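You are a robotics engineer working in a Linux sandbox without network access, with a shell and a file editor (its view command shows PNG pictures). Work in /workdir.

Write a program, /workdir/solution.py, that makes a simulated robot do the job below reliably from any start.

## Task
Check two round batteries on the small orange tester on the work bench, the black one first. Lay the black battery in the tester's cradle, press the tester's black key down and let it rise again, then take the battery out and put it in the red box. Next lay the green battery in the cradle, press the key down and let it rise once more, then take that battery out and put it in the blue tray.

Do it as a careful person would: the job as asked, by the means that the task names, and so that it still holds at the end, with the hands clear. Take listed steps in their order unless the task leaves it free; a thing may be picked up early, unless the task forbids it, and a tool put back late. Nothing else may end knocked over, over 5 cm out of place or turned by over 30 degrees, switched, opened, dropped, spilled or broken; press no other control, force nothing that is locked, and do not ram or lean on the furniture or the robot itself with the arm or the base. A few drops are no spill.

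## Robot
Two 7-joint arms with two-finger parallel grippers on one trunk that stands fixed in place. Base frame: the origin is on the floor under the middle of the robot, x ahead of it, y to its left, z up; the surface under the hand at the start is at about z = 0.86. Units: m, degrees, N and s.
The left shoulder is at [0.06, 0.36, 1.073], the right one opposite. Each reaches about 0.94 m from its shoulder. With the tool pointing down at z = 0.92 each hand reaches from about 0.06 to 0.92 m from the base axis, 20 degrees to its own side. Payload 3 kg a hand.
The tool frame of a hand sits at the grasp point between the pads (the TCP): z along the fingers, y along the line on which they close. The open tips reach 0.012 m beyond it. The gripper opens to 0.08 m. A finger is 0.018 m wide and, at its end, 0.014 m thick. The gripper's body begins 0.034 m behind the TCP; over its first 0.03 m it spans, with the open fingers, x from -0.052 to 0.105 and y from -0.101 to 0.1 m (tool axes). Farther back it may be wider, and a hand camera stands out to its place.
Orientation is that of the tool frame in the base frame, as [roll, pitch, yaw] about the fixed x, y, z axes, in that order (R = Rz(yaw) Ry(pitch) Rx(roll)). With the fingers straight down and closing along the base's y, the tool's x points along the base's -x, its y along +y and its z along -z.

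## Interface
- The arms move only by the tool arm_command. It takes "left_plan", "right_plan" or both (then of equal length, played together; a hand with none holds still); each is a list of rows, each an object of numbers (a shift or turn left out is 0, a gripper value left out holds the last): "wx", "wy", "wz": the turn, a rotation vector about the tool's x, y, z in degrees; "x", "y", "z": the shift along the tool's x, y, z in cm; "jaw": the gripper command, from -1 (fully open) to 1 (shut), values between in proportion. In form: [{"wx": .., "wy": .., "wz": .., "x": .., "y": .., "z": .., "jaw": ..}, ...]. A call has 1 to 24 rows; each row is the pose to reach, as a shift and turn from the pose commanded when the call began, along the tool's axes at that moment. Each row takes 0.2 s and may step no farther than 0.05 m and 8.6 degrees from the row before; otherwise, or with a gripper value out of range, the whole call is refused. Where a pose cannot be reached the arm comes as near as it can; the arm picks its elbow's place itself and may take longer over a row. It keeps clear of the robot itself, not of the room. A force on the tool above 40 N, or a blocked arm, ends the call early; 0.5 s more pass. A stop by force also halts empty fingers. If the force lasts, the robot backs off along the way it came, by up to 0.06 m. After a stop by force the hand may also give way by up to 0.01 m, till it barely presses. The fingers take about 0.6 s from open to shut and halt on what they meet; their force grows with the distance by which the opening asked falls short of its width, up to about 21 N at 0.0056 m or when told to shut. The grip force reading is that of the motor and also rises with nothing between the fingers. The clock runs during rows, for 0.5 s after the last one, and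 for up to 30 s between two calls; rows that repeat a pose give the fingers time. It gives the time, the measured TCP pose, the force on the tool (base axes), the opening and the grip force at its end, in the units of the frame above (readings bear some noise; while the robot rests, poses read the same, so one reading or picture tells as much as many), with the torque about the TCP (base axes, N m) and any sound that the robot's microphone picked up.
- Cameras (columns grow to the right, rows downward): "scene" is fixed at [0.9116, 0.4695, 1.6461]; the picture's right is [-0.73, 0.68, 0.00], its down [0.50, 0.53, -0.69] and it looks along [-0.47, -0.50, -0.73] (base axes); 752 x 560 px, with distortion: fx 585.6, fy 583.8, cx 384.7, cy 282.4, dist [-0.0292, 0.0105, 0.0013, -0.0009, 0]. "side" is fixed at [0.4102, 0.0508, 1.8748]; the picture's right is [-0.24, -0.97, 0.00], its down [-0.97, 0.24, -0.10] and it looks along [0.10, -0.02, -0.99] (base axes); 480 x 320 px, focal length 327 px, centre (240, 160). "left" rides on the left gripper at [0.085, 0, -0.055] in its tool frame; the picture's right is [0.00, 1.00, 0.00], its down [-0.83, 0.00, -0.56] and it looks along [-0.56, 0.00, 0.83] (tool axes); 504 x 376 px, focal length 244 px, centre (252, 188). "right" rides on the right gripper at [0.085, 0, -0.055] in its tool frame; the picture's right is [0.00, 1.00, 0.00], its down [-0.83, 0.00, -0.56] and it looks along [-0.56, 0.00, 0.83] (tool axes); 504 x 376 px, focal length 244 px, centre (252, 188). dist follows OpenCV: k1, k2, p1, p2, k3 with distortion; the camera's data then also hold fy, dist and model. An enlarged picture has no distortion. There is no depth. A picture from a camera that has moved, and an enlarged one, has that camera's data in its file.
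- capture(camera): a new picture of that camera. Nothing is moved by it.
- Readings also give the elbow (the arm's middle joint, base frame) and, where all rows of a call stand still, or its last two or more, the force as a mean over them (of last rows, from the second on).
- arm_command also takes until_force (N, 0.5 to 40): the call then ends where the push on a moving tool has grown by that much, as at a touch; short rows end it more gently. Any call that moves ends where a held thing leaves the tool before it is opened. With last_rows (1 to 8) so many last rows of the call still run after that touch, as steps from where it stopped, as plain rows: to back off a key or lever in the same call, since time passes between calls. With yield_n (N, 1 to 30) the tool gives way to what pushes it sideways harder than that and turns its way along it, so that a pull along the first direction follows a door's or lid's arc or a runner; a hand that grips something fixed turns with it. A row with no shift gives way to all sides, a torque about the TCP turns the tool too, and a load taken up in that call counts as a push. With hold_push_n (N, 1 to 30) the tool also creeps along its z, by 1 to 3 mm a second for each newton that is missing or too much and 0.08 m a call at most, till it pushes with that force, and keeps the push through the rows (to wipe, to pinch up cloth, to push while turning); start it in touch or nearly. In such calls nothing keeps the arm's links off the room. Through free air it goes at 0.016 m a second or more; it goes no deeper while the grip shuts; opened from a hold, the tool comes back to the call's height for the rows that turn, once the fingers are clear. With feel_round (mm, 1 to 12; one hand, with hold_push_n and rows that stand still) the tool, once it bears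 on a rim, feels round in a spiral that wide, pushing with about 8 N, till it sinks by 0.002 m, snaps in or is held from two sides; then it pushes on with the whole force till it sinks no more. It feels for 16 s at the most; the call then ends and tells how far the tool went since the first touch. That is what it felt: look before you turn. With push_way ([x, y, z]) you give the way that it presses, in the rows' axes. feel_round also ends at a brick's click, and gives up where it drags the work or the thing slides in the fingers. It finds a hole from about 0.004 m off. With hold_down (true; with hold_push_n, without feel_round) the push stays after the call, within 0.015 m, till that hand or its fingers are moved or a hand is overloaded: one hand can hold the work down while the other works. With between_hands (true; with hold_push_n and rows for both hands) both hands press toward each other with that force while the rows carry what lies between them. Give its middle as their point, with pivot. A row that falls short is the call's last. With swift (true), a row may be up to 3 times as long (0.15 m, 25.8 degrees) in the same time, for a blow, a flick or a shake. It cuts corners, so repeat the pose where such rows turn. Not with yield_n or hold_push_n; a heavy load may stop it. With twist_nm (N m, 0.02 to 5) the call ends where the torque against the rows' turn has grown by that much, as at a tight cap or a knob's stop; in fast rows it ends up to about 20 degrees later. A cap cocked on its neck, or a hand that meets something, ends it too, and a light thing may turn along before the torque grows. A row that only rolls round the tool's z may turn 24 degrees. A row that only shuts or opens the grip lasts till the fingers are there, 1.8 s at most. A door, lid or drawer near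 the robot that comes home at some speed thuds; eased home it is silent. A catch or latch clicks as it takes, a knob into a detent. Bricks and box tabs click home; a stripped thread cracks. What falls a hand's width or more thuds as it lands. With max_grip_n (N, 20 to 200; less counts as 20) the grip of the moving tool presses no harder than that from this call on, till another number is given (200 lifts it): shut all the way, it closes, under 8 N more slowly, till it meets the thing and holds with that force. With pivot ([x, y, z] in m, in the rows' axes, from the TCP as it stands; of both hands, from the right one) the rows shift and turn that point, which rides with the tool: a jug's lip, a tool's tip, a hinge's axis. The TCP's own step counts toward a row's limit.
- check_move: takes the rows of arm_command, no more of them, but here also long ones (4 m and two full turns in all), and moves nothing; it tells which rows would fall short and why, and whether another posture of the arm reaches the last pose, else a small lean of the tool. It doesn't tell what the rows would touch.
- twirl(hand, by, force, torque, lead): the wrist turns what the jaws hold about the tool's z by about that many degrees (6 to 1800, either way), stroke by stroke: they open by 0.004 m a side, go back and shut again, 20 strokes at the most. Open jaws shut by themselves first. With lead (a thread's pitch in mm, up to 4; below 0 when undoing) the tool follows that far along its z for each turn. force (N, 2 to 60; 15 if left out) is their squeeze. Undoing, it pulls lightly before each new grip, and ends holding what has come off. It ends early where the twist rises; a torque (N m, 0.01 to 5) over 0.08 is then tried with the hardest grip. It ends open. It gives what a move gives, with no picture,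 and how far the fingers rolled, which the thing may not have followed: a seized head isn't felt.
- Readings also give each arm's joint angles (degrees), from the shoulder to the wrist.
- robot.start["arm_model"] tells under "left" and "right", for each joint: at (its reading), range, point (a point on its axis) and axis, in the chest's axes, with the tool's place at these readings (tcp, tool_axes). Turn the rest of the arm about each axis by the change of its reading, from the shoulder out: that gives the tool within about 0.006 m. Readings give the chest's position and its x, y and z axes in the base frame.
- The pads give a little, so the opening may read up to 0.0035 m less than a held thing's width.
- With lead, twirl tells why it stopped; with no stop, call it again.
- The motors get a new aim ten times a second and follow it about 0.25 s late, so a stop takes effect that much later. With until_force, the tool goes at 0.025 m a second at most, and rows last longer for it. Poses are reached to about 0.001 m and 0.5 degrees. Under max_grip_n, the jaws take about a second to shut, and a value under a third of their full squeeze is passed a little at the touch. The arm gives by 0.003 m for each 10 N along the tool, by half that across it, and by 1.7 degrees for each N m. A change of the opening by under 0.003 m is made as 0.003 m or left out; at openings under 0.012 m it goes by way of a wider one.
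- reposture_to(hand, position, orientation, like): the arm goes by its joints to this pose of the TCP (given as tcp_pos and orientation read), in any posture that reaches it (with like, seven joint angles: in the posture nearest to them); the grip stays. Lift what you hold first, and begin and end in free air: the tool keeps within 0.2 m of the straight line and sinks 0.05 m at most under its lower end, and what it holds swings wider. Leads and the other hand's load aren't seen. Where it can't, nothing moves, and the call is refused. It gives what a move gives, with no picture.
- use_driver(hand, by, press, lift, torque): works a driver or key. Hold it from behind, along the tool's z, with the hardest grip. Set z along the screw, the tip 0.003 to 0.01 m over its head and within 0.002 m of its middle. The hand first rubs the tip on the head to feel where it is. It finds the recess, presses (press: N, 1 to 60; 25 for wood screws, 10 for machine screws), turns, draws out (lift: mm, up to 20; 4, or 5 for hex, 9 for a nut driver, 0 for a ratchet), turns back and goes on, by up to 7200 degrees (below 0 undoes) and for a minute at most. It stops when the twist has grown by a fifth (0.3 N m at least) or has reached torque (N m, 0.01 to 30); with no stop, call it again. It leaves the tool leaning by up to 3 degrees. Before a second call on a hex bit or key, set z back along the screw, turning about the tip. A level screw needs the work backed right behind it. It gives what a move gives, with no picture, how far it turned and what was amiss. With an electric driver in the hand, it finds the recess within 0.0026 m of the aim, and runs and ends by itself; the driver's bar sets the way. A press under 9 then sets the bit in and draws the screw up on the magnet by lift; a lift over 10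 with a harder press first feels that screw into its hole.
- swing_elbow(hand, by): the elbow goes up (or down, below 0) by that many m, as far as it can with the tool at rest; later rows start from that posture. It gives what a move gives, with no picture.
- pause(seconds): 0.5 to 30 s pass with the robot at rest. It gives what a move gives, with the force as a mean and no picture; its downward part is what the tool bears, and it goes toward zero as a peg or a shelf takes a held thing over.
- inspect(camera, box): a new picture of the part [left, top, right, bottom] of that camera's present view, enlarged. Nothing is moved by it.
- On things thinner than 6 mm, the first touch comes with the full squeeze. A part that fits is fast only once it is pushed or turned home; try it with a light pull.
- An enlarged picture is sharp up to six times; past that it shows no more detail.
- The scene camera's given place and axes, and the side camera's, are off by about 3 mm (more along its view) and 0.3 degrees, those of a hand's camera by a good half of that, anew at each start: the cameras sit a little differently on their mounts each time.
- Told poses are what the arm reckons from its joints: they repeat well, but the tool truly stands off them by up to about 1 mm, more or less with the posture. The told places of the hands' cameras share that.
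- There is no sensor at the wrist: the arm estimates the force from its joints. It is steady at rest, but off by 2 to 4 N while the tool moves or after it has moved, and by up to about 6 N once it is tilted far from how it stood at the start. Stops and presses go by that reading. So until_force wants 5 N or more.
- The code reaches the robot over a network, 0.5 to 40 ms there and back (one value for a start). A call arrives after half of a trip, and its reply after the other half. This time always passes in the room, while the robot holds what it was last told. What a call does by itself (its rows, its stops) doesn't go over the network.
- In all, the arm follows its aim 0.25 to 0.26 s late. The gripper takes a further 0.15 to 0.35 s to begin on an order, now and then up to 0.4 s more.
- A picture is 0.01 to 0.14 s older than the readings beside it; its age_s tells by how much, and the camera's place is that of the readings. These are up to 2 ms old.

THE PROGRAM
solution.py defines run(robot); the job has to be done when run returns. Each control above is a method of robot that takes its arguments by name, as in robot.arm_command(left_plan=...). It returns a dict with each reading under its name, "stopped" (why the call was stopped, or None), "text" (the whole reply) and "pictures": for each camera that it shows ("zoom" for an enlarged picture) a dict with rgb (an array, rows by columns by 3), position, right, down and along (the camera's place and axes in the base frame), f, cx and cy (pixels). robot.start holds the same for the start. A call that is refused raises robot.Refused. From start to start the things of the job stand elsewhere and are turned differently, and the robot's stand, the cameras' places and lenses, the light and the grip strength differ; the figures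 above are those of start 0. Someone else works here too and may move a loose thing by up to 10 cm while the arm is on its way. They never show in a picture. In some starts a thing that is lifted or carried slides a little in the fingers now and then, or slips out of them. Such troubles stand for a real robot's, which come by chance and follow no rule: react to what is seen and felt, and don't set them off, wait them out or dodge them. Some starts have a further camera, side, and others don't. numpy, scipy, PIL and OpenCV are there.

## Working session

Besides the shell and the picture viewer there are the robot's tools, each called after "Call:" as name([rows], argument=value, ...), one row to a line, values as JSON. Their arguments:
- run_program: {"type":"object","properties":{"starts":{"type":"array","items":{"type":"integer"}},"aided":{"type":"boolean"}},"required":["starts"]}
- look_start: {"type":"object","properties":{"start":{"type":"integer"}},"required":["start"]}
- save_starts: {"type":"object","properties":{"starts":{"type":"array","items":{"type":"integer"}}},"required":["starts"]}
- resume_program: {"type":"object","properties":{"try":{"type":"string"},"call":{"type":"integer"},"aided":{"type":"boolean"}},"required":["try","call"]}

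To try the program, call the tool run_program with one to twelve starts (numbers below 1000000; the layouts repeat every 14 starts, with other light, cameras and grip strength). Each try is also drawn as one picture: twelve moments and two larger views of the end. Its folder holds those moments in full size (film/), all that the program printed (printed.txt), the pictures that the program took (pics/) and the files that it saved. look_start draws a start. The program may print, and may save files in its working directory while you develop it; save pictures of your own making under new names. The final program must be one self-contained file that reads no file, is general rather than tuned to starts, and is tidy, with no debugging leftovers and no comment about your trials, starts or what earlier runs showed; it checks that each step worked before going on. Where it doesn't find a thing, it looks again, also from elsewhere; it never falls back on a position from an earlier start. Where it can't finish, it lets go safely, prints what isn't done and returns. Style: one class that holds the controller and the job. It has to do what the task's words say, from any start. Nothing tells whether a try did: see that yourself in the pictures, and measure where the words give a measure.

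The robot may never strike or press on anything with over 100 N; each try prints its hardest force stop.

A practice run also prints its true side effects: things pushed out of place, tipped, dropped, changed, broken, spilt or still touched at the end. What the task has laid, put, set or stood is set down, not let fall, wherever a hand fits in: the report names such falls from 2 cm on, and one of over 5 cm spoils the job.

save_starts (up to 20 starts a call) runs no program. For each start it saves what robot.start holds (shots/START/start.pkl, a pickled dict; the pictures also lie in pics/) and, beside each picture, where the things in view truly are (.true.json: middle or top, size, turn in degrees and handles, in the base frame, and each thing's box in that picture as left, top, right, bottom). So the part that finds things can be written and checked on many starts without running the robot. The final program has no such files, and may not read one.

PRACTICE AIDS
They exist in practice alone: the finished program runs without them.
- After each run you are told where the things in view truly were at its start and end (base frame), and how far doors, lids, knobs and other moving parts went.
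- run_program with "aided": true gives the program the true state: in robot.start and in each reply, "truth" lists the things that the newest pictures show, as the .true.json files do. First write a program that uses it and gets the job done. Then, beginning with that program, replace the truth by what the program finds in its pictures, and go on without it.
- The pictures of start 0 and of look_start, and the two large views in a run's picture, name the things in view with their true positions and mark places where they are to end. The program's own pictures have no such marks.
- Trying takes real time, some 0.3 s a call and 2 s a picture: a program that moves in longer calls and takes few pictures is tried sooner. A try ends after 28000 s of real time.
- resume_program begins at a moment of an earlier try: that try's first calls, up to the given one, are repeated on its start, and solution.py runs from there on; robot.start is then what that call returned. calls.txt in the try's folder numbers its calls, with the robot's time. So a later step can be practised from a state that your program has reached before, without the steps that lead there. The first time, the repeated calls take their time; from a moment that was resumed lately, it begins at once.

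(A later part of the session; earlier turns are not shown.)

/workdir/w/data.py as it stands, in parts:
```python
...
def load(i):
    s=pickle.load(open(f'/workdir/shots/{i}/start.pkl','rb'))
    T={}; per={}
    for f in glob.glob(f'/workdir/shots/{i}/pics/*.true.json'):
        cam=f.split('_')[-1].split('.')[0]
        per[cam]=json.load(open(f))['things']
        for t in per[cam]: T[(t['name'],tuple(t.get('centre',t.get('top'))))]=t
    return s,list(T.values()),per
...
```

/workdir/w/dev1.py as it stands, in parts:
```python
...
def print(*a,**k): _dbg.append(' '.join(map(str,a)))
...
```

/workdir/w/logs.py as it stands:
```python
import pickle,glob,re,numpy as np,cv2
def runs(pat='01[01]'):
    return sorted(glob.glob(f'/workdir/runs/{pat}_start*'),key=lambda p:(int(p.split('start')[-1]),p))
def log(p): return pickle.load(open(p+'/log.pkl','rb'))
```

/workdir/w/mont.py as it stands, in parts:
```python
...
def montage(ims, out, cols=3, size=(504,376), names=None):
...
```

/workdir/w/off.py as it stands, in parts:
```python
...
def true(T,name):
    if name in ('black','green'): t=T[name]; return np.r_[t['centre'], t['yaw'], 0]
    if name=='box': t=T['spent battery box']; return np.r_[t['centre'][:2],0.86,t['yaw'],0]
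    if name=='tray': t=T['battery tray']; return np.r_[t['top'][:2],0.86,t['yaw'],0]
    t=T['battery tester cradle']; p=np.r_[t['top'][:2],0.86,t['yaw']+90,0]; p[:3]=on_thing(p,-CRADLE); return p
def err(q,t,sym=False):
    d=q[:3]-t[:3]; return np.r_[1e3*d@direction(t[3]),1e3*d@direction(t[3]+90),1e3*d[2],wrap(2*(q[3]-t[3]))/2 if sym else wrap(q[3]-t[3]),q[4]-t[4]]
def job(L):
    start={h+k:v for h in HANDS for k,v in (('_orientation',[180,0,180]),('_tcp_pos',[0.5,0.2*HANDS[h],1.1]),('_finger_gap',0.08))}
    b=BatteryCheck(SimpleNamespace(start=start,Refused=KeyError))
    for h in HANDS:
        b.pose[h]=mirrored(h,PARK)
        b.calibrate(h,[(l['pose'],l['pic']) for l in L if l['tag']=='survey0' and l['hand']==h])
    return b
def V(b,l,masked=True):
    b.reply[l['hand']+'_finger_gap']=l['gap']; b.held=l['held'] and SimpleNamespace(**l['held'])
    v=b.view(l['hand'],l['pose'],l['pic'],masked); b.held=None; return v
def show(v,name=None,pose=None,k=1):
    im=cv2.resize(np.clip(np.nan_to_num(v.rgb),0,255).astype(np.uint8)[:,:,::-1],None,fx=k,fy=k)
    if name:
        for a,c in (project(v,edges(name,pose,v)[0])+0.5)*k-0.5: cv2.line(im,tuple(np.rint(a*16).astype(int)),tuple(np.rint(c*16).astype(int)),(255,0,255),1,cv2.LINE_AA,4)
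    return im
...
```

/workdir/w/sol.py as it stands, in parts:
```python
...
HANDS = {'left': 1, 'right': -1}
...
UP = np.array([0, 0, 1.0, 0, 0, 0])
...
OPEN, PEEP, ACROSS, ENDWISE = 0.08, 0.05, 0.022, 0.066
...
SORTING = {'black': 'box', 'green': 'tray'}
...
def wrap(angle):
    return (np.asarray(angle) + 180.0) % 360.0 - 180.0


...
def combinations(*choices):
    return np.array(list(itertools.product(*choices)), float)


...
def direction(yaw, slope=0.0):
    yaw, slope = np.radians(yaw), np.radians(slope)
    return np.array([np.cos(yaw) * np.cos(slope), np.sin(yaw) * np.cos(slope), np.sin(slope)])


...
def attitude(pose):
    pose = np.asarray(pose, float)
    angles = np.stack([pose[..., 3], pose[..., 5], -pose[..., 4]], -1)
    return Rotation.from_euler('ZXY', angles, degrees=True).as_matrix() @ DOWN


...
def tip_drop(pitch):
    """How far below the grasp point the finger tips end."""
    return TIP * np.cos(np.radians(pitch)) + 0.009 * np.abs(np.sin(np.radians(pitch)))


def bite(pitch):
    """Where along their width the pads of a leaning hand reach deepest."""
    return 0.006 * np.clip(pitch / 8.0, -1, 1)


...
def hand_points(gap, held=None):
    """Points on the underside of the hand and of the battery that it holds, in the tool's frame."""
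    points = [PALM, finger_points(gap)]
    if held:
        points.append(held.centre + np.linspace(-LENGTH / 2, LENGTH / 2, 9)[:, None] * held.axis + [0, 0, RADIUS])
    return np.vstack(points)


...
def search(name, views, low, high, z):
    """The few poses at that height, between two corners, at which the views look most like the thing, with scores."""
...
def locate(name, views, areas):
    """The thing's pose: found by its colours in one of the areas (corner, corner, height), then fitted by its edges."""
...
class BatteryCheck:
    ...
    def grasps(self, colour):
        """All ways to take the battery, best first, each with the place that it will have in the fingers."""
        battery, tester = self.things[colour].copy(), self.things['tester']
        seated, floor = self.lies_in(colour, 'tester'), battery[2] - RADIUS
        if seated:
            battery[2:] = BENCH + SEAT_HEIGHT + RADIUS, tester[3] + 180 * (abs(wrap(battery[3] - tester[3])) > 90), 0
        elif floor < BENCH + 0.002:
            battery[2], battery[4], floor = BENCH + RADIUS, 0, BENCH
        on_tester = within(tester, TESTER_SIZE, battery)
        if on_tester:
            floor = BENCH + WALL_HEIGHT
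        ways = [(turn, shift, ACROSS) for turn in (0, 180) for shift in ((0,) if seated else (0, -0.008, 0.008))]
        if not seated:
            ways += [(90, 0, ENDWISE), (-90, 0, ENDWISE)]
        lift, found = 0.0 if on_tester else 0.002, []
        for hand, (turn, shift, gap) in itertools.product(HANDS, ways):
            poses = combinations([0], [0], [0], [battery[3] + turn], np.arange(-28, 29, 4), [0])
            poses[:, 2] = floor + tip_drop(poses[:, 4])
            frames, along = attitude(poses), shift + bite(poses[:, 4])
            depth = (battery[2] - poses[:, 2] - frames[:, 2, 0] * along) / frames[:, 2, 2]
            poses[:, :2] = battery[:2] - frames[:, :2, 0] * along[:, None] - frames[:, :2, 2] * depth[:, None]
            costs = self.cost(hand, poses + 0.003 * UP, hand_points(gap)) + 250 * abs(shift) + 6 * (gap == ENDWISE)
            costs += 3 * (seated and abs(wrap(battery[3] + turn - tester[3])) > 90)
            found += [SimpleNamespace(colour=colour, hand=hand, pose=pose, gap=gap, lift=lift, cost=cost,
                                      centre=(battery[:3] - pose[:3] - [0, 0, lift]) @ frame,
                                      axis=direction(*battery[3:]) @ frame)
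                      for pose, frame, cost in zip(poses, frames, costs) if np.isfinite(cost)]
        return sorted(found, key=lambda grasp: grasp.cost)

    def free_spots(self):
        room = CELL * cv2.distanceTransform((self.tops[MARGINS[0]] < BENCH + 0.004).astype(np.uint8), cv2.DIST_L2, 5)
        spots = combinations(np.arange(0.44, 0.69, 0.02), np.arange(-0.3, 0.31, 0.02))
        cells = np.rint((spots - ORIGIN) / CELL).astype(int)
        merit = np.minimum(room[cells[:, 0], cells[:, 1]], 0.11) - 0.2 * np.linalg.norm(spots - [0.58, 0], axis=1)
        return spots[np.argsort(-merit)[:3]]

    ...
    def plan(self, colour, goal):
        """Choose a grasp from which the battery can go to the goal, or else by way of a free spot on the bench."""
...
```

View /workdir/w/a.png

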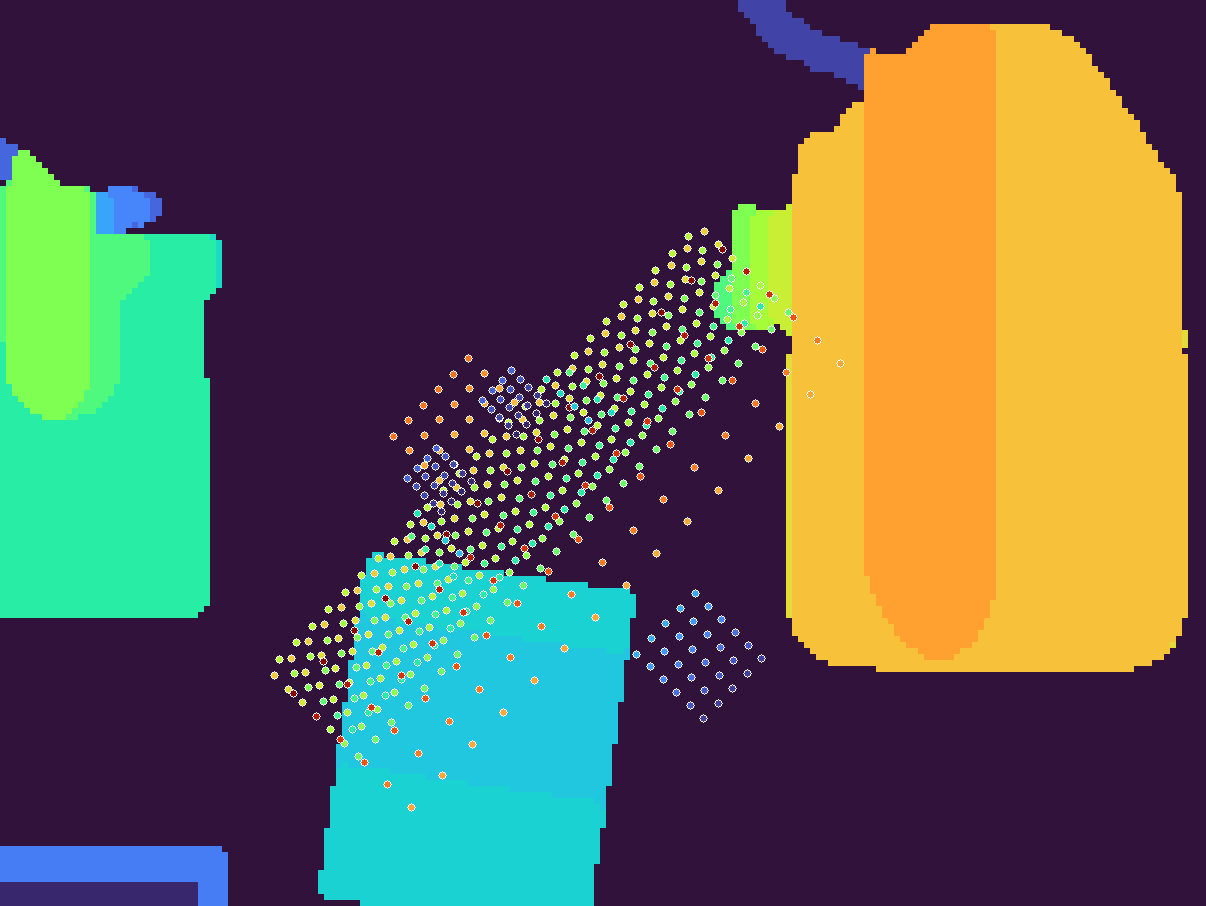

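View /workdir/w/b.png

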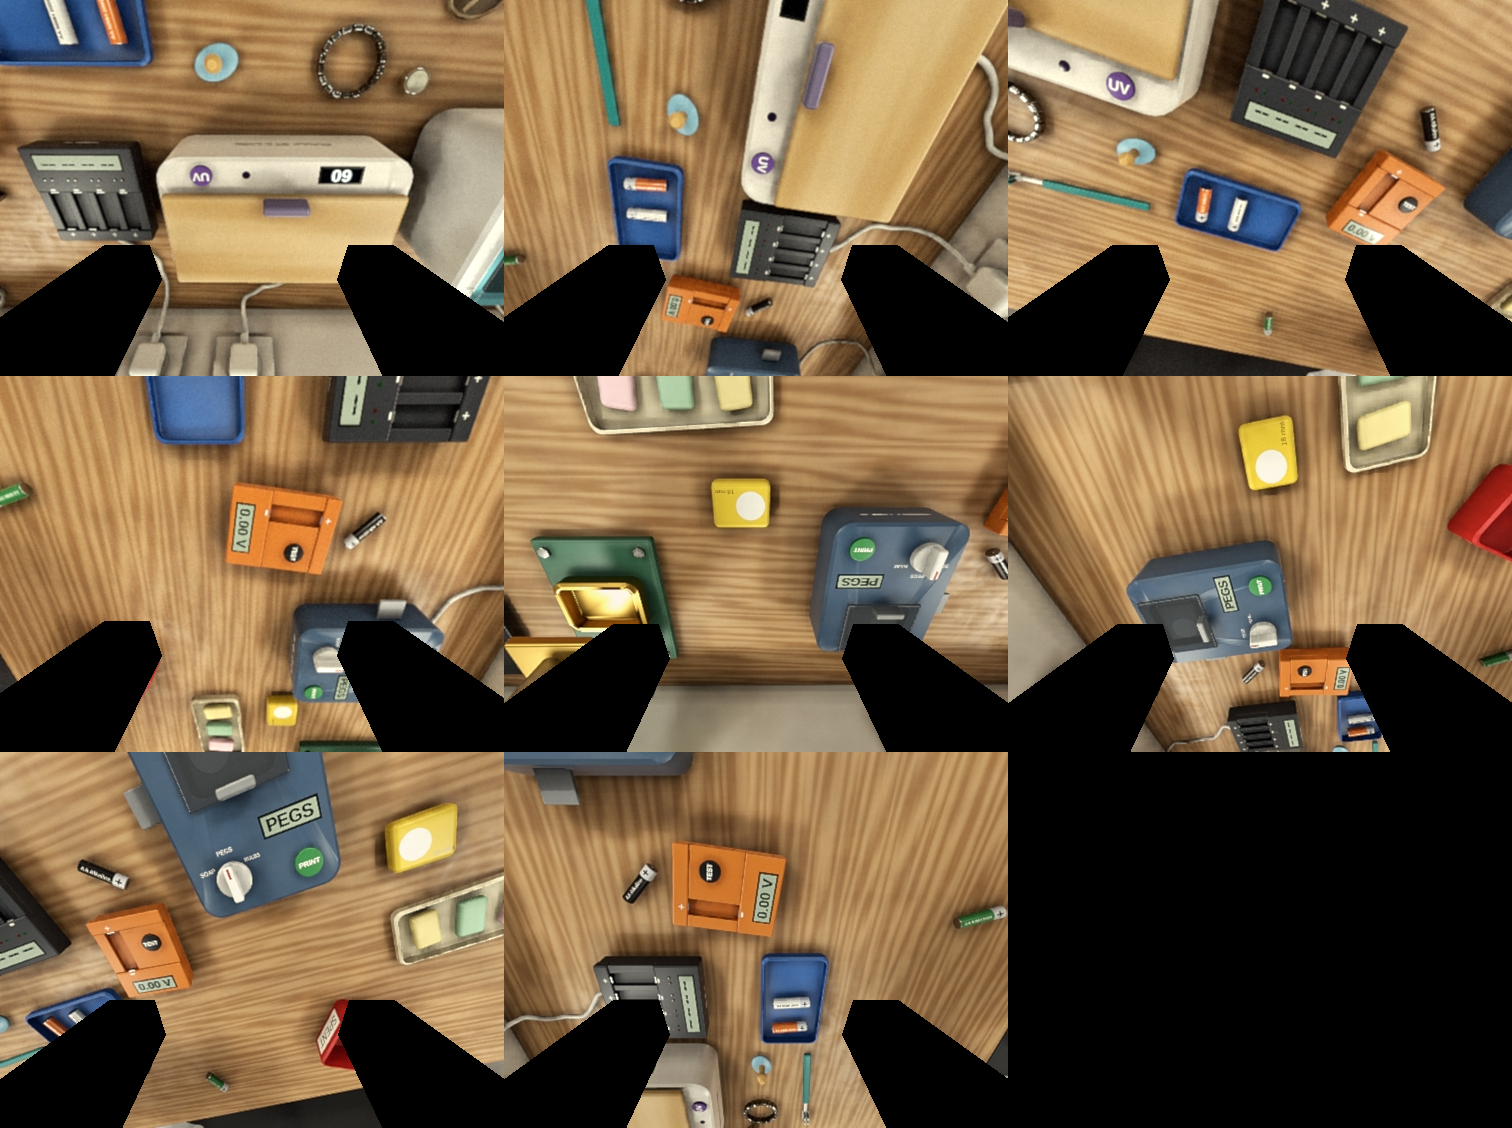

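```bash
cd /workdir/w; python - <<'EOF'
s=open('sol.py').read()
old=s[s.index("        ways = [(turn, shift, ACROSS)"):s.index("    def free_spots")]
new='''        # Jaws that are set askew across a free battery turn it straight as they shut.
        ways = [(turn, 0, 0, ACROSS) for turn in (0, 180)]
        if not seated:
            ways = [(turn, skew, shift, ACROSS + 0.0003 * abs(skew))
                    for turn, skew, shift in combinations((0, 180), (0, -9, 9, -18, 18), (0, -0.008, 0.008))]
            ways += [(90, 0, 0, ENDWISE), (-90, 0, 0, ENDWISE)]
        lift, found = 0.0 if on_tester else 0.002, []
        for hand, (turn, skew, shift, gap) in itertools.product(HANDS, ways):
            poses = combinations([0], [0], [0], [battery[3] + turn + skew], np.arange(-28, 29, 4), [0])
            poses[:, 2] = floor + tip_drop(poses[:, 4])
            frames, along = attitude(poses), bite(poses[:, 4])
            depth = (battery[2] - poses[:, 2] - frames[:, 2, 0] * along) / frames[:, 2, 2]
            grip = battery[:3] + shift * direction(battery[3])
            poses[:, :2] = grip[:2] - frames[:, :2, 0] * along[:, None] - frames[:, :2, 2] * depth[:, None]
            costs = self.cost(hand, poses + 0.003 * UP, hand_points(gap)) + 250 * abs(shift) + 0.4 * abs(skew)
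            costs += 6 * (gap == ENDWISE) + 3 * (seated and abs(wrap(battery[3] + turn - tester[3])) > 90)
            axis = direction(battery[3] + skew, battery[4])
            found += [SimpleNamespace(colour=colour, hand=hand, pose=pose, gap=gap, lift=lift, cost=cost, axis=axis @ frame,
                                      centre=(grip - shift * axis - pose[:3] - [0, 0, lift]) @ frame)
                      for pose, frame, cost in zip(poses, frames, costs) if np.isfinite(cost)]
        return sorted(found, key=lambda grasp: grasp.cost)

'''
s=s.replace(old,new)
open('sol.py','w').write(s)
EOF
cat > t3.py <<'EOF'
from off import *
for p in runs('014'):
    L=log(p); b=job(L); b.things,b.clutter=pickle.load(open(p+'/map.pkl','rb')); print(p)
    for c in SORTING:
        t=time.time()
        try: g=b.plan(c,'tester'); print(c,g.hand,g.goal,np.round(g.pose,3).tolist(),g.gap,g.cost,g.centre*1e3,time.time()-t)
        except RuntimeError as e: print(e)
EOF
python t3.py
cat > t4.py <<'EOF'
from off import *
for p in runs('01[01]'):
    L=log(p); b=job(L); print(p)
    i=0
    while i<len(L):
        l=L[i]
        if l['tag'].startswith('battery_'):
            c=l['tag'][8:]; views=[V(b,l),V(b,L[i+1])]; t=true(L[i+1]['truth'],c); i+=2
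            out=[]
            sol.TRACE=lambda n,s,q,pose: out.append((s,q,pose))
            try: locate(c,views,[(t[:2]-0.03,t[:2]+0.03,t[2])])
            except RuntimeError as e: print(e)
            print('  ',c,round(t[2],3),' | '.join('%.2f %.2f %.2f %s'%(s,q,s*q*q,np.round(err(pose,t),1).tolist() if k==0 else np.round(np.linalg.norm(err(pose,t)[:2]))) for k,(s,q,pose) in enumerate(out)))
        else: i+=1
EOF
python t4.py 2>&1 | cut -c1-130
```

```text
/workdir/runs/014_start29
there is no room to grasp the black battery
green left tester [0.455, 0.025, 0.873, 197.929, 4.0, 0.0] 0.022 1.4117672814615552 [ 3.14 -0.    7.7 ] 0.17294669151306152
/workdir/runs/014_start34
black left tester [0.48, -0.053, 0.874, 230.683, 12.0, 0.0] 0.022 2.0754233989220614 [ 6.42 -0.    7.74] 0.14501595497131348
green left tester [0.436, 0.063, 0.874, 336.145, 12.0, 0.0] 0.022 2.144454121170029 [6.42 0.   7.74] 0.17117929458618164
/workdir/runs/014_start36
black right tester [0.461, -0.18, 0.872, 118.685, 0.0, 0.0] 0.022 0.8979806847267712 [0.  0.  7.3] 0.12605643272399902
green right tester [0.321, 0.046, 0.872, 112.311, 0.0, 0.0] 0.022 0.7402769619061325 [0.  0.  7.3] 0.11153125762939453
/workdir/runs/014_start40
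black right bench [0.722, -0.255, 0.874, 189.215, -12.0, 0.0] 0.066 11.47237884579834 [-6.42  0.    7.74] 0.6296699047088623
green right tester [0.479, -0.145, 0.872, 164.111, 0.0, 0.0] 0.022 1.0678707477190847 [0.  0.  7.3] 0.14783096313476562
/workdir/runs/010_start0
   black 0.867 0.39 0.95 0.36 [0.2, 0.1, -0.4, 0.6, -0.7] | 0.03 0.26 0.00 14.0 | 0.01 0.22 0.00 14.0
   black 0.889 0.42 0.90 0.34 [1.3, -0.5, -1.4, 0.2, 0.1] | 0.02 0.20 0.00 8.0 | 0.02 0.24 0.00 25.0
   black 0.889 0.42 0.76 0.24 [0.7, -0.0, -0.7, -0.1, -0.4] | 0.03 0.38 0.00 13.0 | 0.02 0.26 0.00 26.0
   black 0.87 0.22 0.78 0.14 [0.6, -0.2, -0.6, 0.2, -0.6] | 0.06 0.30 0.01 17.0 | 0.02 0.24 0.00 28.0
   green 0.867 0.85 1.00 0.84 [0.0, -0.0, -0.6, -0.2, -0.6] | 0.04 0.69 0.02 13.0 | 0.01 0.08 0.00 14.0
   green 0.889 0.65 1.00 0.65 [0.3, -0.3, -0.7, 0.0, -0.2] | 0.07 0.56 0.02 12.0 | 0.02 0.37 0.00 25.0
   green 0.889 0.63 1.00 0.63 [0.5, -0.4, -0.8, 0.0, -0.0] | 0.08 0.56 0.02 11.0 | 0.02 0.38 0.00 25.0
   green 0.87 0.76 1.00 0.76 [-0.3, 0.1, 0.3, 0.0, -0.7] | 0.07 0.49 0.02 7.0 | 0.05 0.28 0.00 25.0
/workdir/runs/010_start1
   black 0.867 0.24 0.90 0.20 [1.0, 0.3, -0.6, -0.5, 0.7] | 0.02 0.30 0.00 17.0 | 0.02 0.27 0.00 21.0
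   black 0.867 0.30 0.92 0.26 [-0.1, -0.3, -0.6, -0.3, 0.1] | 0.02 0.22 0.00 18.0 | 0.02 0.26 0.00 11.0
   black 0.867 0.45 1.00 0.44 [0.5, 0.1, -1.1, -0.1, -0.4] | 0.03 0.37 0.00 10.0 | 0.03 0.21 0.00 12.0
   black 0.889 0.34 0.86 0.25 [0.7, -0.6, -1.6, 0.0, 0.2] | 0.04 0.31 0.00 9.0 | 0.02 0.32 0.00 11.0
   black 0.889 0.38 0.89 0.30 [0.1, -0.2, -1.2, -0.1, -0.2] | 0.04 0.29 0.00 13.0 | 0.02 0.40 0.00 23.0
   black 0.87 0.13 0.89 0.10 [0.2, -0.0, -1.0, 0.1, -0.3] | 0.05 0.24 0.00 16.0 | 0.02 0.31 0.00 11.0
   green 0.867 0.71 0.99 0.70 [-0.1, -0.1, 0.1, 0.0, -0.8] | 0.05 0.68 0.02 13.0 | 0.02 0.05 0.00 15.0
   green 0.889 0.55 0.99 0.54 [0.1, -0.0, -1.0, 0.1, -0.1] | 0.04 0.18 0.00 14.0 | 0.04 0.68 0.02 13.0
   green 0.889 0.56 0.98 0.54 [-0.0, -0.2, -0.9, 0.1, -0.3] | 0.07 0.54 0.02 12.0 | 0.03 0.34 0.00 25.0
   green 0.87 0.79 1.00 0.79 [-0.6, -0.4, 0.4, 0.1, -0.9] | 0.08 0.22 0.00 25.0 | 0.03 0.36 0.00 12.0
/workdir/runs/010_start2
   black 0.867 0.46 1.00 0.46 [1.1, -0.2, -1.6, -0.1, -0.3] | 0.03 0.46 0.01 10.0 | 0.02 0.23 0.00 12.0
   black 0.889 0.34 0.98 0.33 [0.8, 0.1, -1.1, 0.1, -0.3] | 0.05 0.43 0.01 6.0 | 0.01 0.41 0.00 19.0
   black 0.889 0.35 0.91 0.29 [-1.6, -0.3, 0.6, 0.3, -1.5] | 0.02 0.29 0.00 14.0 | 0.02 0.34 0.00 25.0
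   black 0.87 0.17 0.63 0.07 [1.6, -0.1, -0.9, -1.7, -5.5] | 0.04 0.26 0.00 13.0 | 0.01 0.21 0.00 36.0
   green 0.867 0.76 1.00 0.76 [0.4, -0.3, -0.6, 0.2, -0.7] | 0.04 0.39 0.01 10.0 | 0.02 0.20 0.00 14.0
   green 0.889 0.75 1.00 0.75 [-0.1, 0.5, -1.0, -0.1, -0.4] | 0.08 0.69 0.04 13.0 | 0.04 0.23 0.00 12.0
   green 0.889 0.77 1.00 0.77 [-0.8, 0.3, -0.1, -0.0, -1.1] | 0.08 0.69 0.04 14.0 | 0.03 0.18 0.00 11.0
   green 0.87 0.18 0.99 0.18 [0.1, 0.3, -0.4, -0.4, -0.7] | 0.03 0.27 0.00 10.0 | 0.01 0.28 0.00 15.0
/workdir/runs/010_start3
   black 0.867 0.45 1.00 0.45 [0.8, 0.4, -1.2, 0.1, -0.6] | 0.06 0.43 0.01 9.0 | 0.01 0.29 0.00 13.0
   black 0.889 0.30 0.84 0.22 [-1.3, -0.4, 0.1, 0.9, -1.5] | 0.04 0.49 0.01 8.0 | 0.02 0.40 0.00 25.0
the black battery is not to be seen
   black 0.889 0.37 0.38 0.05 [-2.0, 1.9, 4.8, 1.0, 2.0] | 0.06 0.40 0.01 8.0 | 0.02 0.38 0.00 25.0
   black 0.87 0.10 0.98 0.10 [0.5, -0.6, -1.7, -0.0, -0.2] | 0.04 0.19 0.00 15.0 | 0.02 0.30 0.00 14.0
   green 0.867 0.80 0.99 0.78 [0.1, 0.0, -0.6, -0.0, -0.8] | 0.03 0.38 0.00 10.0 | 0.01 0.18 0.00 14.0
   green 0.889 0.74 1.00 0.74 [-0.6, -0.3, -0.4, 0.3, -0.7] | 0.12 0.69 0.06 14.0 | 0.03 0.41 0.01 12.0
   green 0.889 0.72 1.00 0.71 [-0.5, -0.3, -0.4, 0.3, -0.5] | 0.08 0.69 0.04 14.0 | 0.04 0.39 0.01 11.0
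   green 0.87 0.76 0.98 0.73 [0.3, 0.1, -0.3, -0.2, -0.7] | 0.07 0.20 0.00 21.0 | 0.02 0.28 0.00 9.0
/workdir/runs/010_start4
   black 0.867 0.43 1.00 0.43 [0.7, 0.3, -1.5, -0.0, -0.4] | 0.02 0.43 0.00 9.0 | 0.01 0.19 0.00 11.0
   black 0.889 0.32 0.83 0.22 [0.7, 0.2, -1.3, 0.2, -0.3] | 0.04 0.27 0.00 12.0 | 0.02 0.29 0.00 12.0
   black 0.889 0.28 0.59 0.10 [-1.3, -0.2, 1.9, 3.5, -2.3] | 0.03 0.37 0.00 8.0 | 0.01 0.31 0.00 22.0
   black 0.87 0.22 0.41 0.04 [1.0, 3.7, 1.8, -11.4, -7.3] | 0.01 0.27 0.00 13.0 | 0.00 0.30 0.00 9.0
   green 0.867 0.71 0.93 0.61 [-0.5, 0.0, -0.1, 0.0, -1.1] | 0.03 0.32 0.00 10.0 | 0.02 0.18 0.00 12.0
   green 0.889 0.62 0.96 0.58 [-0.7, -0.4, -0.5, -0.0, -0.7] | 0.05 0.54 0.02 13.0 | 0.02 0.37 0.00 10.0
   green 0.889 0.62 0.96 0.56 [-0.6, -0.3, -0.6, -0.1, -0.7] | 0.19 0.53 0.06 13.0 | 0.02 0.34 0.00 24.0
   green 0.87 0.74 0.99 0.73 [-0.9, -0.3, 0.1, 0.2, -1.1] | 0.06 0.22 0.00 22.0 | 0.03 0.17 0.00 10.0
/workdir/runs/010_start5
   black 0.867 0.39 0.93 0.34 [-1.2, 0.2, -0.6, 0.2, 0.1] | 0.03 0.45 0.01 28.0 | 0.02 0.33 0.00 7.0
   black 0.889 0.56 0.77 0.33 [0.0, -0.8, 0.0, 0.6, 0.7] | 0.02 0.35 0.00 31.0 | 0.02 0.52 0.01 13.0
   black 0.889 0.41 0.88 0.31 [-0.4, -1.1, -1.3, 0.4, -0.9] | 0.05 0.39 0.01 9.0 | 0.02 0.31 0.00 25.0
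   black 0.87 0.16 0.54 0.05 [1.9, -0.8, -0.3, 3.9, -5.9] | 0.05 0.26 0.00 13.0 | 0.01 0.18 0.00 15.0
   green 0.867 0.64 0.97 0.60 [-0.7, -0.5, -0.7, -0.0, -0.8] | 0.03 0.18 0.00 15.0 | 0.02 0.14 0.00 15.0
   green 0.889 0.61 1.00 0.61 [-0.2, 0.1, -0.7, 0.3, -1.1] | 0.06 0.69 0.03 14.0 | 0.04 0.40 0.01 12.0
   green 0.889 0.60 1.00 0.60 [0.3, -0.1, -1.1, 0.3, -0.8] | 0.06 0.69 0.03 13.0 | 0.05 0.45 0.01 13.0
   green 0.87 0.72 1.00 0.72 [0.5, 0.2, -0.6, 0.3, -0.9] | 0.10 0.41 0.02 18.0 | 0.02 0.21 0.00 14.0
/workdir/runs/010_start6
   black 0.867 0.42 1.00 0.42 [-0.2, 0.0, -0.2, -0.4, -0.8] | 0.04 0.29 0.00 8.0 | 0.01 0.20 0.00 13.0
   black 0.889 0.31 0.89 0.24 [0.9, -0.1, -1.3, -0.6, 0.1] | 0.03 0.35 0.00 11.0 | 0.03 0.29 0.00 18.0
   black 0.889 0.33 0.87 0.25 [0.4, 0.0, -0.8, -0.6, -0.2] | 0.03 0.24 0.00 15.0 | 0.03 0.20 0.00 12.0
   black 0.87 0.23 0.79 0.14 [-1.6, 0.4, 1.0, -1.1, -0.8] | 0.04 0.30 0.00 19.0 | 0.03 0.28 0.00 15.0
   green 0.867 0.73 0.99 0.71 [-0.6, 0.4, 0.0, -0.8, -0.7] | 0.11 0.70 0.06 14.0 | 0.00 0.13 0.00 16.0
   green 0.889 0.74 0.99 0.73 [-0.1, -0.2, -0.8, -0.5, -0.2] | 0.15 0.58 0.05 12.0 | 0.02 0.37 0.00 25.0
   green 0.889 0.74 0.99 0.72 [-0.6, -0.0, -0.1, -0.6, -0.5] | 0.13 0.54 0.04 13.0 | 0.02 0.36 0.00 26.0
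   green 0.87 0.82 0.96 0.76 [-0.6, -0.3, 0.4, -0.1, -0.7] | 0.07 0.22 0.00 20.0 | 0.02 0.45 0.00 9.0
/workdir/runs/011_start7
   black 0.867 0.57 1.00 0.57 [0.1, -0.5, -0.7, -0.4, -1.1] | 0.03 0.29 0.00 12.0 | 0.01 0.23 0.00 11.0
   black 0.889 0.31 0.81 0.20 [-0.7, -0.4, 0.5, 0.6, -1.8] | 0.03 0.52 0.01 9.0 | 0.02 0.25 0.00 25.0
   black 0.889 0.30 0.81 0.20 [0.0, -0.6, -0.4, 0.7, -1.5] | 0.04 0.42 0.01 9.0 | 0.02 0.36 0.00 26.0
   black 0.87 0.33 0.84 0.23 [0.3, -0.4, -0.9, -0.0, -1.0] | 0.05 0.25 0.00 18.0 | 0.02 0.20 0.00 13.0
   green 0.867 0.67 0.92 0.56 [-0.5, 0.1, -1.0, 0.3, -0.9] | 0.02 0.35 0.00 9.0 | 0.02 0.14 0.00 10.0
   green 0.889 0.71 1.00 0.71 [-1.3, -0.8, 0.5, 0.2, -1.6] | 0.08 0.69 0.04 15.0 | 0.01 0.41 0.00 10.0
   green 0.889 0.67 0.98 0.65 [0.1, -0.4, -1.2, 0.0, -0.5] | 0.05 0.69 0.02 13.0 | 0.02 0.41 0.00 11.0
   green 0.87 0.23 0.96 0.21 [-0.4, -0.8, -0.3, -0.3, -1.1] | 0.02 0.25 0.00 10.0 | 0.00 0.18 0.00 18.0
/workdir/runs/011_start8
   black 0.867 0.44 1.00 0.44 [0.2, -0.1, -0.9, -0.1, -0.8] | 0.04 0.45 0.01 9.0 | 0.02 0.26 0.00 12.0
   black 0.889 0.35 0.88 0.27 [-1.0, 0.5, 0.8, 0.3, -1.7] | 0.07 0.45 0.01 8.0 | 0.02 0.26 0.00 27.0
   black 0.889 0.40 0.55 0.12 [-0.6, -0.7, -0.2, 4.5, -1.0] | 0.04 0.30 0.00 11.0 | 0.02 0.25 0.00 28.0
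   black 0.87 0.18 0.96 0.17 [0.6, -0.1, -1.2, -0.4, -0.5] | 0.03 0.19 0.00 16.0 | 0.02 0.36 0.00 15.0
   green 0.867 0.60 0.99 0.59 [0.1, 0.0, -0.3, -0.4, -0.8] | 0.06 0.68 0.03 13.0 | 0.02 0.07 0.00 15.0
   green 0.889 0.64 0.98 0.62 [-0.3, 0.2, -0.2, 0.2, -1.1] | 0.10 0.67 0.05 13.0 | 0.04 0.42 0.01 12.0
   green 0.889 0.71 0.98 0.68 [-0.8, 0.0, 0.4, 0.3, -1.3] | 0.10 0.67 0.04 14.0 | 0.03 0.36 0.00 26.0
   green 0.87 0.81 0.99 0.80 [-0.2, -0.1, -0.5, -0.1, -0.8] | 0.03 0.37 0.00 12.0 | 0.01 0.19 0.00 14.0
/workdir/runs/011_start9
   black 0.867 0.42 0.99 0.41 [0.5, -0.5, -0.8, -0.1, -0.6] | 0.05 0.48 0.01 11.0 | 0.02 0.25 0.00 13.0
   black 0.889 0.46 0.92 0.39 [-0.3, -0.7, 0.6, 0.6, -1.5] | 0.03 0.41 0.01 13.0 | 0.02 0.31 0.00 26.0
   black 0.889 0.37 0.91 0.31 [1.4, 0.7, -2.5, 0.1, 0.1] | 0.03 0.31 0.00 8.0 | 0.02 0.29 0.00 17.0
the black battery is not to be seen
   black 0.889 0.44 0.39 0.07 [-1.2, 1.9, 0.2, -4.8, -1.0] | 0.03 0.19 0.00 14.0 | 0.02 0.40 0.00 24.0
   black 0.87 0.19 0.84 0.14 [-1.0, -0.1, -0.3, -0.6, -1.2] | 0.08 0.30 0.01 19.0 | 0.03 0.25 0.00 8.0
   green 0.867 0.76 0.99 0.75 [-0.5, -0.8, 0.4, 0.7, -1.2] | 0.04 0.40 0.01 12.0 | 0.01 0.13 0.00 13.0
   green 0.889 0.69 1.00 0.69 [1.1, -1.0, -0.7, 0.5, -0.6] | 0.08 0.69 0.04 12.0 | 0.02 0.21 0.00 15.0
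   green 0.889 0.68 1.00 0.67 [1.1, -1.1, -0.8, 0.5, -0.6] | 0.21 0.57 0.07 10.0 | 0.02 0.38 0.00 24.0
   green 0.87 0.58 0.99 0.57 [0.0, -0.8, -1.5, -0.1, -0.3] | 0.03 0.40 0.00 12.0 | 0.02 0.24 0.00 13.0
/workdir/runs/011_start10
   black 0.867 0.55 0.95 0.50 [-0.4, 0.2, 0.3, 0.4, -1.2] | 0.04 0.40 0.01 10.0 | 0.01 0.20 0.00 12.0
   black 0.889 0.42 0.77 0.25 [-0.1, 0.4, -0.6, -0.5, -0.8] | 0.04 0.29 0.00 12.0 | 0.02 0.23 0.00 14.0
   black 0.889 0.25 0.84 0.18 [-0.5, -1.0, 0.3, -0.1, -1.0] | 0.03 0.34 0.00 9.0 | 0.02 0.28 0.00 26.0
   black 0.87 0.12 0.52 0.03 [9.3, -1.1, -2.7, 0.5, 2.3] | 0.02 0.46 0.00 11.0 | 0.01 0.44 0.00 9.0
   green 0.867 0.73 0.99 0.72 [0.3, -0.1, -0.4, 0.4, -0.8] | 0.08 0.68 0.04 13.0 | 0.00 0.14 0.00 13.0
   green 0.889 0.74 1.00 0.74 [0.6, 0.1, -0.5, 0.3, -0.5] | 0.10 0.56 0.03 12.0 | 0.02 0.17 0.00 16.0
   green 0.889 0.76 1.00 0.76 [0.7, 0.1, -0.8, 0.4, -0.4] | 0.10 0.56 0.03 12.0 | 0.02 0.39 0.00 25.0
   green 0.87 0.77 1.00 0.77 [0.1, -0.1, -0.5, 0.1, -0.5] | 0.05 0.30 0.00 25.0 | 0.03 0.34 0.00 14.0
/workdir/runs/011_start11
   black 0.867 0.59 0.97 0.55 [-1.2, 0.1, -0.9, 0.1, 0.1] | 0.03 0.18 0.00 17.0 | 0.02 0.32 0.00 10.0
   black 0.889 0.49 0.77 0.29 [-0.9, -0.5, 0.1, 0.2, 0.7] | 0.03 0.33 0.00 28.0 | 0.03 0.36 0.00 9.0
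   black 0.889 0.37 0.92 0.31 [-1.3, -0.4, -1.4, -0.2, -0.8] | 0.04 0.24 0.00 12.0 | 0.02 0.33 0.00 13.0
   black 0.87 0.26 0.77 0.16 [-1.2, -1.3, -0.1, 0.6, -1.9] | 0.02 0.21 0.00 11.0 | 0.01 0.26 0.00 16.0
   green 0.867 0.75 0.98 0.72 [-0.0, 1.2, -1.1, -0.2, -0.8] | 0.04 0.24 0.00 11.0 | 0.01 0.17 0.00 16.0
   green 0.889 0.65 1.00 0.65 [-1.4, 0.6, -1.1, -0.1, -1.2] | 0.14 0.46 0.03 15.0 | 0.02 0.40 0.00 26.0
   green 0.889 0.74 1.00 0.74 [-1.1, 0.2, -1.6, -0.0, -0.7] | 0.14 0.58 0.05 13.0 | 0.02 0.32 0.00 26.0
   green 0.87 0.83 1.00 0.83 [-0.4, -0.6, -0.7, 0.0, -0.6] | 0.06 0.28 0.00 26.0 | 0.04 0.28 0.00 13.0
/workdir/runs/011_start12
   black 0.867 0.57 0.81 0.38 [-0.1, 0.8, -0.5, 1.7, -1.6] | 0.04 0.18 0.00 13.0 | 0.03 0.20 0.00 12.0
   black 0.867 0.60 0.46 0.13 [0.2, -2.3, -1.8, 3.1, 1.0] | 0.05 0.24 0.00 15.0 | 0.02 0.30 0.00 12.0
   black 0.867 0.46 0.95 0.42 [0.4, 0.0, -0.4, 0.0, -0.8] | 0.04 0.44 0.01 9.0 | 0.01 0.27 0.00 10.0
   black 0.889 0.42 0.86 0.31 [-0.9, -0.5, 0.5, 0.5, -1.3] | 0.03 0.30 0.00 14.0 | 0.02 0.41 0.00 15.0
   black 0.889 0.39 0.95 0.36 [-0.9, -0.5, 0.4, 0.6, -1.6] | 0.03 0.29 0.00 12.0 | 0.02 0.33 0.00 15.0
   black 0.87 0.26 0.98 0.25 [0.7, -0.9, -1.8, 0.3, -0.1] | 0.06 0.29 0.00 16.0 | 0.01 0.23 0.00 15.0
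   green 0.867 0.66 0.98 0.63 [0.0, -0.2, -0.4, -0.2, -0.7] | 0.10 0.67 0.05 13.0 | 0.01 0.18 0.00 10.0
   green 0.889 0.70 1.00 0.70 [0.1, -0.4, -0.4, 0.3, -0.7] | 0.19 0.69 0.09 13.0 | 0.02 0.35 0.00 25.0
   green 0.889 0.63 1.00 0.63 [-0.6, -0.4, 0.6, 0.4, -1.3] | 0.19 0.55 0.06 13.0 | 0.02 0.39 0.00 26.0
   green 0.87 0.23 0.98 0.22 [0.4, -0.2, -0.8, 0.1, -0.4] | 0.03 0.34 0.00 10.0 | 0.01 0.33 0.00 14.0
/workdir/runs/011_start13
   black 0.867 0.42 0.98 0.41 [0.5, -0.5, -0.7, 0.4, -0.4] | 0.03 0.22 0.00 5.0 | 0.01 0.24 0.00 17.0
   black 0.889 0.35 0.77 0.20 [-1.4, -1.0, 0.7, 0.4, -1.4] | 0.03 0.36 0.00 15.0 | 0.03 0.34 0.00 25.0
   black 0.889 0.33 0.92 0.28 [-0.3, -0.7, -0.7, 0.1, -0.7] | 0.02 0.44 0.00 14.0 | 0.02 0.38 0.00 25.0
   black 0.87 0.14 0.76 0.08 [0.4, -0.6, -1.0, -0.1, -0.7] | 0.05 0.21 0.00 13.0 | 0.03 0.43 0.01 9.0
   green 0.867 0.77 0.97 0.72 [0.2, -0.4, -0.8, -0.2, -0.4] | 0.09 0.68 0.04 13.0 | 0.01 0.13 0.00 16.0
   green 0.889 0.71 0.99 0.69 [-0.7, -0.1, -0.7, 0.4, -0.6] | 0.14 0.49 0.03 13.0 | 0.02 0.35 0.00 26.0
   green 0.889 0.78 1.00 0.78 [-1.1, 0.0, -0.2, 0.5, -1.0] | 0.15 0.54 0.04 13.0 | 0.02 0.39 0.00 26.0
   green 0.87 0.52 1.00 0.52 [0.0, -0.4, -0.3, -0.3, -1.0] | 0.02 0.21 0.00 15.0 | 0.02 0.39 0.00 12.0
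/workdir/runs/011_start14
   black 0.867 0.37 0.94 0.33 [0.5, -0.3, -0.3, 0.5, -1.2] | 0.06 0.28 0.00 14.0 | 0.01 0.23 0.00 12.0
   black 0.889 0.38 0.82 0.25 [0.4, -0.5, -1.6, -0.3, -0.3] | 0.04 0.27 0.00 16.0 | 0.04 0.41 0.01 14.0
   black 0.889 0.34 0.77 0.20 [0.5, -0.5, -1.8, -0.4, -0.1] | 0.04 0.26 0.00 15.0 | 0.03 0.34 0.00 11.0
the black battery is not to be seen
   black 0.87 0.08 0.17 0.00 [-3.3, 1.0, -0.5, 170.1, 6.1] | 0.05 0.20 0.00 13.0 | 0.03 0.23 0.00 15.0
   green 0.867 0.72 0.98 0.68 [-0.5, -0.4, -0.6, -0.5, -0.8] | 0.05 0.32 0.00 12.0 | 0.03 0.33 0.00 10.0
   green 0.889 0.64 0.98 0.61 [-0.8, -0.2, -0.4, -0.7, -0.9] | 0.07 0.67 0.03 14.0 | 0.02 0.39 0.00 25.0
   green 0.889 0.64 0.96 0.59 [-0.4, -0.3, -0.8, -0.8, -0.5] | 0.06 0.67 0.03 14.0 | 0.03 0.35 0.00 25.0
   green 0.87 0.70 0.96 0.65 [1.3, 0.1, -1.1, 0.2, -0.4] | 0.07 0.34 0.01 18.0 | 0.06 0.44 0.01 5.0
/workdir/runs/011_start15
   black 0.867 0.22 0.95 0.20 [-0.5, -0.1, -0.2, -0.3, 0.3] | 0.03 0.31 0.00 12.0 | 0.02 0.30 0.00 18.0
   black 0.867 0.35 0.91 0.29 [-0.0, 0.0, -0.1, -0.3, 0.3] | 0.03 0.26 0.00 11.0 | 0.03 0.28 0.00 16.0
   black 0.867 0.44 1.00 0.44 [0.6, 0.2, -1.0, -0.1, -0.5] | 0.05 0.48 0.01 9.0 | 0.02 0.31 0.00 13.0
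   black 0.889 0.35 1.00 0.35 [0.8, -0.5, -1.5, -0.0, -0.2] | 0.07 0.57 0.02 7.0 | 0.01 0.24 0.00 22.0
   black 0.889 0.40 0.58 0.13 [-0.2, 1.1, 2.3, -4.0, -8.5] | 0.06 0.40 0.01 7.0 | 0.02 0.30 0.00 22.0
   black 0.87 0.26 0.93 0.23 [-0.3, 0.7, -0.7, 0.5, -0.6] | 0.06 0.20 0.00 10.0 | 0.04 0.18 0.00 21.0
   green 0.867 0.78 0.95 0.70 [0.2, -0.3, -0.9, -0.1, -0.4] | 0.04 0.18 0.00 11.0 | 0.01 0.10 0.00 13.0
   green 0.889 0.68 1.00 0.68 [0.2, 0.3, -0.0, 0.1, -0.9] | 0.16 0.55 0.05 12.0 | 0.02 0.21 0.00 26.0
   green 0.889 0.66 1.00 0.66 [0.3, 0.3, -0.3, 0.1, -0.8] | 0.16 0.57 0.05 12.0 | 0.02 0.25 0.00 26.0
   green 0.87 0.72 1.00 0.72 [-0.8, -0.3, -0.0, 0.1, -0.9] | 0.06 0.30 0.01 26.0 | 0.03 0.21 0.00 11.0
/workdir/runs/011_start16
   black 0.867 0.46 1.00 0.46 [0.2, -0.1, -0.3, -0.3, -1.0] | 0.03 0.47 0.01 11.0 | 0.02 0.26 0.00 11.0
   black 0.889 0.31 0.92 0.26 [-0.5, 0.3, 0.5, 0.1, -1.3] | 0.06 0.45 0.01 7.0 | 0.02 0.38 0.00 24.0
   black 0.889 0.35 0.92 0.29 [-0.4, 0.2, 0.6, 0.1, -1.2] | 0.06 0.47 0.01 7.0 | 0.03 0.34 0.00 25.0
   black 0.87 0.18 0.67 0.08 [0.8, 0.5, -0.5, -1.6, -4.4] | 0.04 0.23 0.00 18.0 | 0.02 0.31 0.00 26.0
   green 0.867 0.77 1.00 0.77 [-0.5, -0.1, 0.4, -0.0, -1.2] | 0.04 0.32 0.00 11.0 | 0.02 0.32 0.00 11.0
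   green 0.889 0.68 1.00 0.68 [-0.6, -0.1, 1.3, 0.1, -1.7] | 0.12 0.55 0.04 13.0 | 0.02 0.25 0.00 24.0
   green 0.889 0.63 1.00 0.63 [0.0, 0.1, 0.2, -0.1, -0.9] | 0.13 0.58 0.04 12.0 | 0.02 0.21 0.00 25.0
   green 0.87 0.20 1.00 0.20 [-0.1, 0.1, -0.3, -0.2, -0.4] | 0.03 0.28 0.00 10.0 | 0.00 0.17 0.00 16.0
/workdir/runs/011_start17
   black 0.867 0.38 0.98 0.36 [0.9, 0.1, -1.4, 0.2, -0.3] | 0.03 0.30 0.00 11.0 | 0.01 0.28 0.00 12.0
   black 0.889 0.41 0.81 0.27 [-0.6, -0.2, 0.9, 0.4, -1.8] | 0.04 0.29 0.00 7.0 | 0.02 0.38 0.00 25.0
   black 0.889 0.40 0.84 0.29 [1.0, -0.4, -1.0, -0.3, -0.4] | 0.06 0.37 0.01 7.0 | 0.02 0.34 0.00 25.0
   black 0.87 0.15 0.84 0.11 [1.0, -0.2, -1.8, 0.2, -0.3] | 0.05 0.26 0.00 11.0 | 0.01 0.26 0.00 16.0
   green 0.867 0.75 0.97 0.71 [0.2, -0.7, -0.5, -0.1, -0.8] | 0.03 0.30 0.00 13.0 | 0.02 0.11 0.00 17.0
   green 0.889 0.67 1.00 0.67 [0.9, -0.2, -1.3, -0.2, -0.2] | 0.09 0.57 0.03 11.0 | 0.02 0.40 0.00 24.0
   green 0.889 0.73 1.00 0.73 [0.5, -0.1, -0.8, -0.3, -0.5] | 0.09 0.57 0.03 12.0 | 0.02 0.37 0.00 25.0
   green 0.87 0.72 0.99 0.72 [-1.5, 0.3, 0.5, 0.4, -1.2] | 0.05 0.24 0.00 25.0 | 0.02 0.45 0.00 10.0
/workdir/runs/011_start18
   black 0.867 0.52 1.00 0.51 [0.3, 0.0, -0.7, 0.1, -0.6] | 0.02 0.45 0.00 9.0 | 0.01 0.22 0.00 12.0
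   black 0.889 0.50 0.90 0.40 [-0.5, 0.2, -0.4, -0.1, -0.8] | 0.04 0.31 0.00 9.0 | 0.02 0.31 0.00 23.0
   black 0.889 0.36 0.83 0.25 [-1.7, -0.3, 1.0, 0.6, -2.0] | 0.02 0.34 0.00 13.0 | 0.02 0.53 0.01 14.0
   black 0.87 0.22 0.48 0.05 [1.7, 1.3, 0.7, -4.4, -9.4] | 0.00 0.32 0.00 11.0 | 0.00 0.19 0.00 8.0
   green 0.867 0.84 0.97 0.79 [0.1, 0.2, -0.4, 0.2, -0.7] | 0.09 0.66 0.04 13.0 | 0.01 0.08 0.00 15.0
```

```bash
cd /workdir/w; cat > t5.py <<'EOF'
from off import *
data=[]
for p in runs('01[01]'):
    L=log(p); b=job(L); i=0; k=0
    while i<len(L):
        l=L[i]
        if l['tag'].startswith('battery_'):
            c=l['tag'][8:]; views=[V(b,l),V(b,L[i+1])]; t=true(L[i+1]['truth'],c); i+=2; k+=1
            for v in views: v.rgb=v.rgb.astype(np.float16)
            data.append((p.split('_')[-1],k,c,views,t))
        else: i+=1
pickle.dump(data,open('cu.pkl','wb'))
EOF
python t5.py; ls -la cu.pkl
cat > t6.py <<'EOF'
from off import *
data=pickle.load(open('cu.pkl','rb'))
ims=[]
for n,k,c,views,t in data:
    if (n,k) in [('start3',3),('start9',4),('start14',4),('start4',4),('start10',4),('start12',2)]:
        for v in views: v.rgb=v.rgb.astype(np.float32)
        out=[]
        sol.TRACE=lambda n,s,q,pose: out.append((s,q,pose))
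        try: locate(c,views,[(t[:2]-0.03,t[:2]+0.03,t[2])])
        except RuntimeError as e: pass
        print(n,k,[(round(s,2),err(g,t)) for s,g in search(c,views,t[:2]-0.03,t[:2]+0.03,t[2])][:1])
        ims+=[show(v,c,out[0][2]) for v in views]
montage(ims,'a.png',cols=4,size=(400,360))
EOF
python t6.py
```

```text
-rw-r--r-- 1 agent agent 354855898 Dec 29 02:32 cu.pkl
start3 3 [(np.float64(0.37), array([3.95, 0.63, 0.  , 3.  , 0.  ]))]
start4 4 [(np.float64(0.22), array([ 4.  ,  1.99,  0.  , -7.  ,  0.  ]))]
start9 4 [(np.float64(0.44), array([ 1.74,  2.23,  0.  , -5.  ,  0.  ]))]
start10 4 [(np.float64(0.12), array([ 7.21,  0.04,  0.  , -2.  ,  0.  ]))]
start12 2 [(np.float64(0.6), array([ 1.04, -3.86,  0.  ,  3.  ,  0.  ]))]
start14 4 [(np.float64(0.08), array([ -1.31,   1.51,   0.  , 173.  ,   0.  ]))]
```

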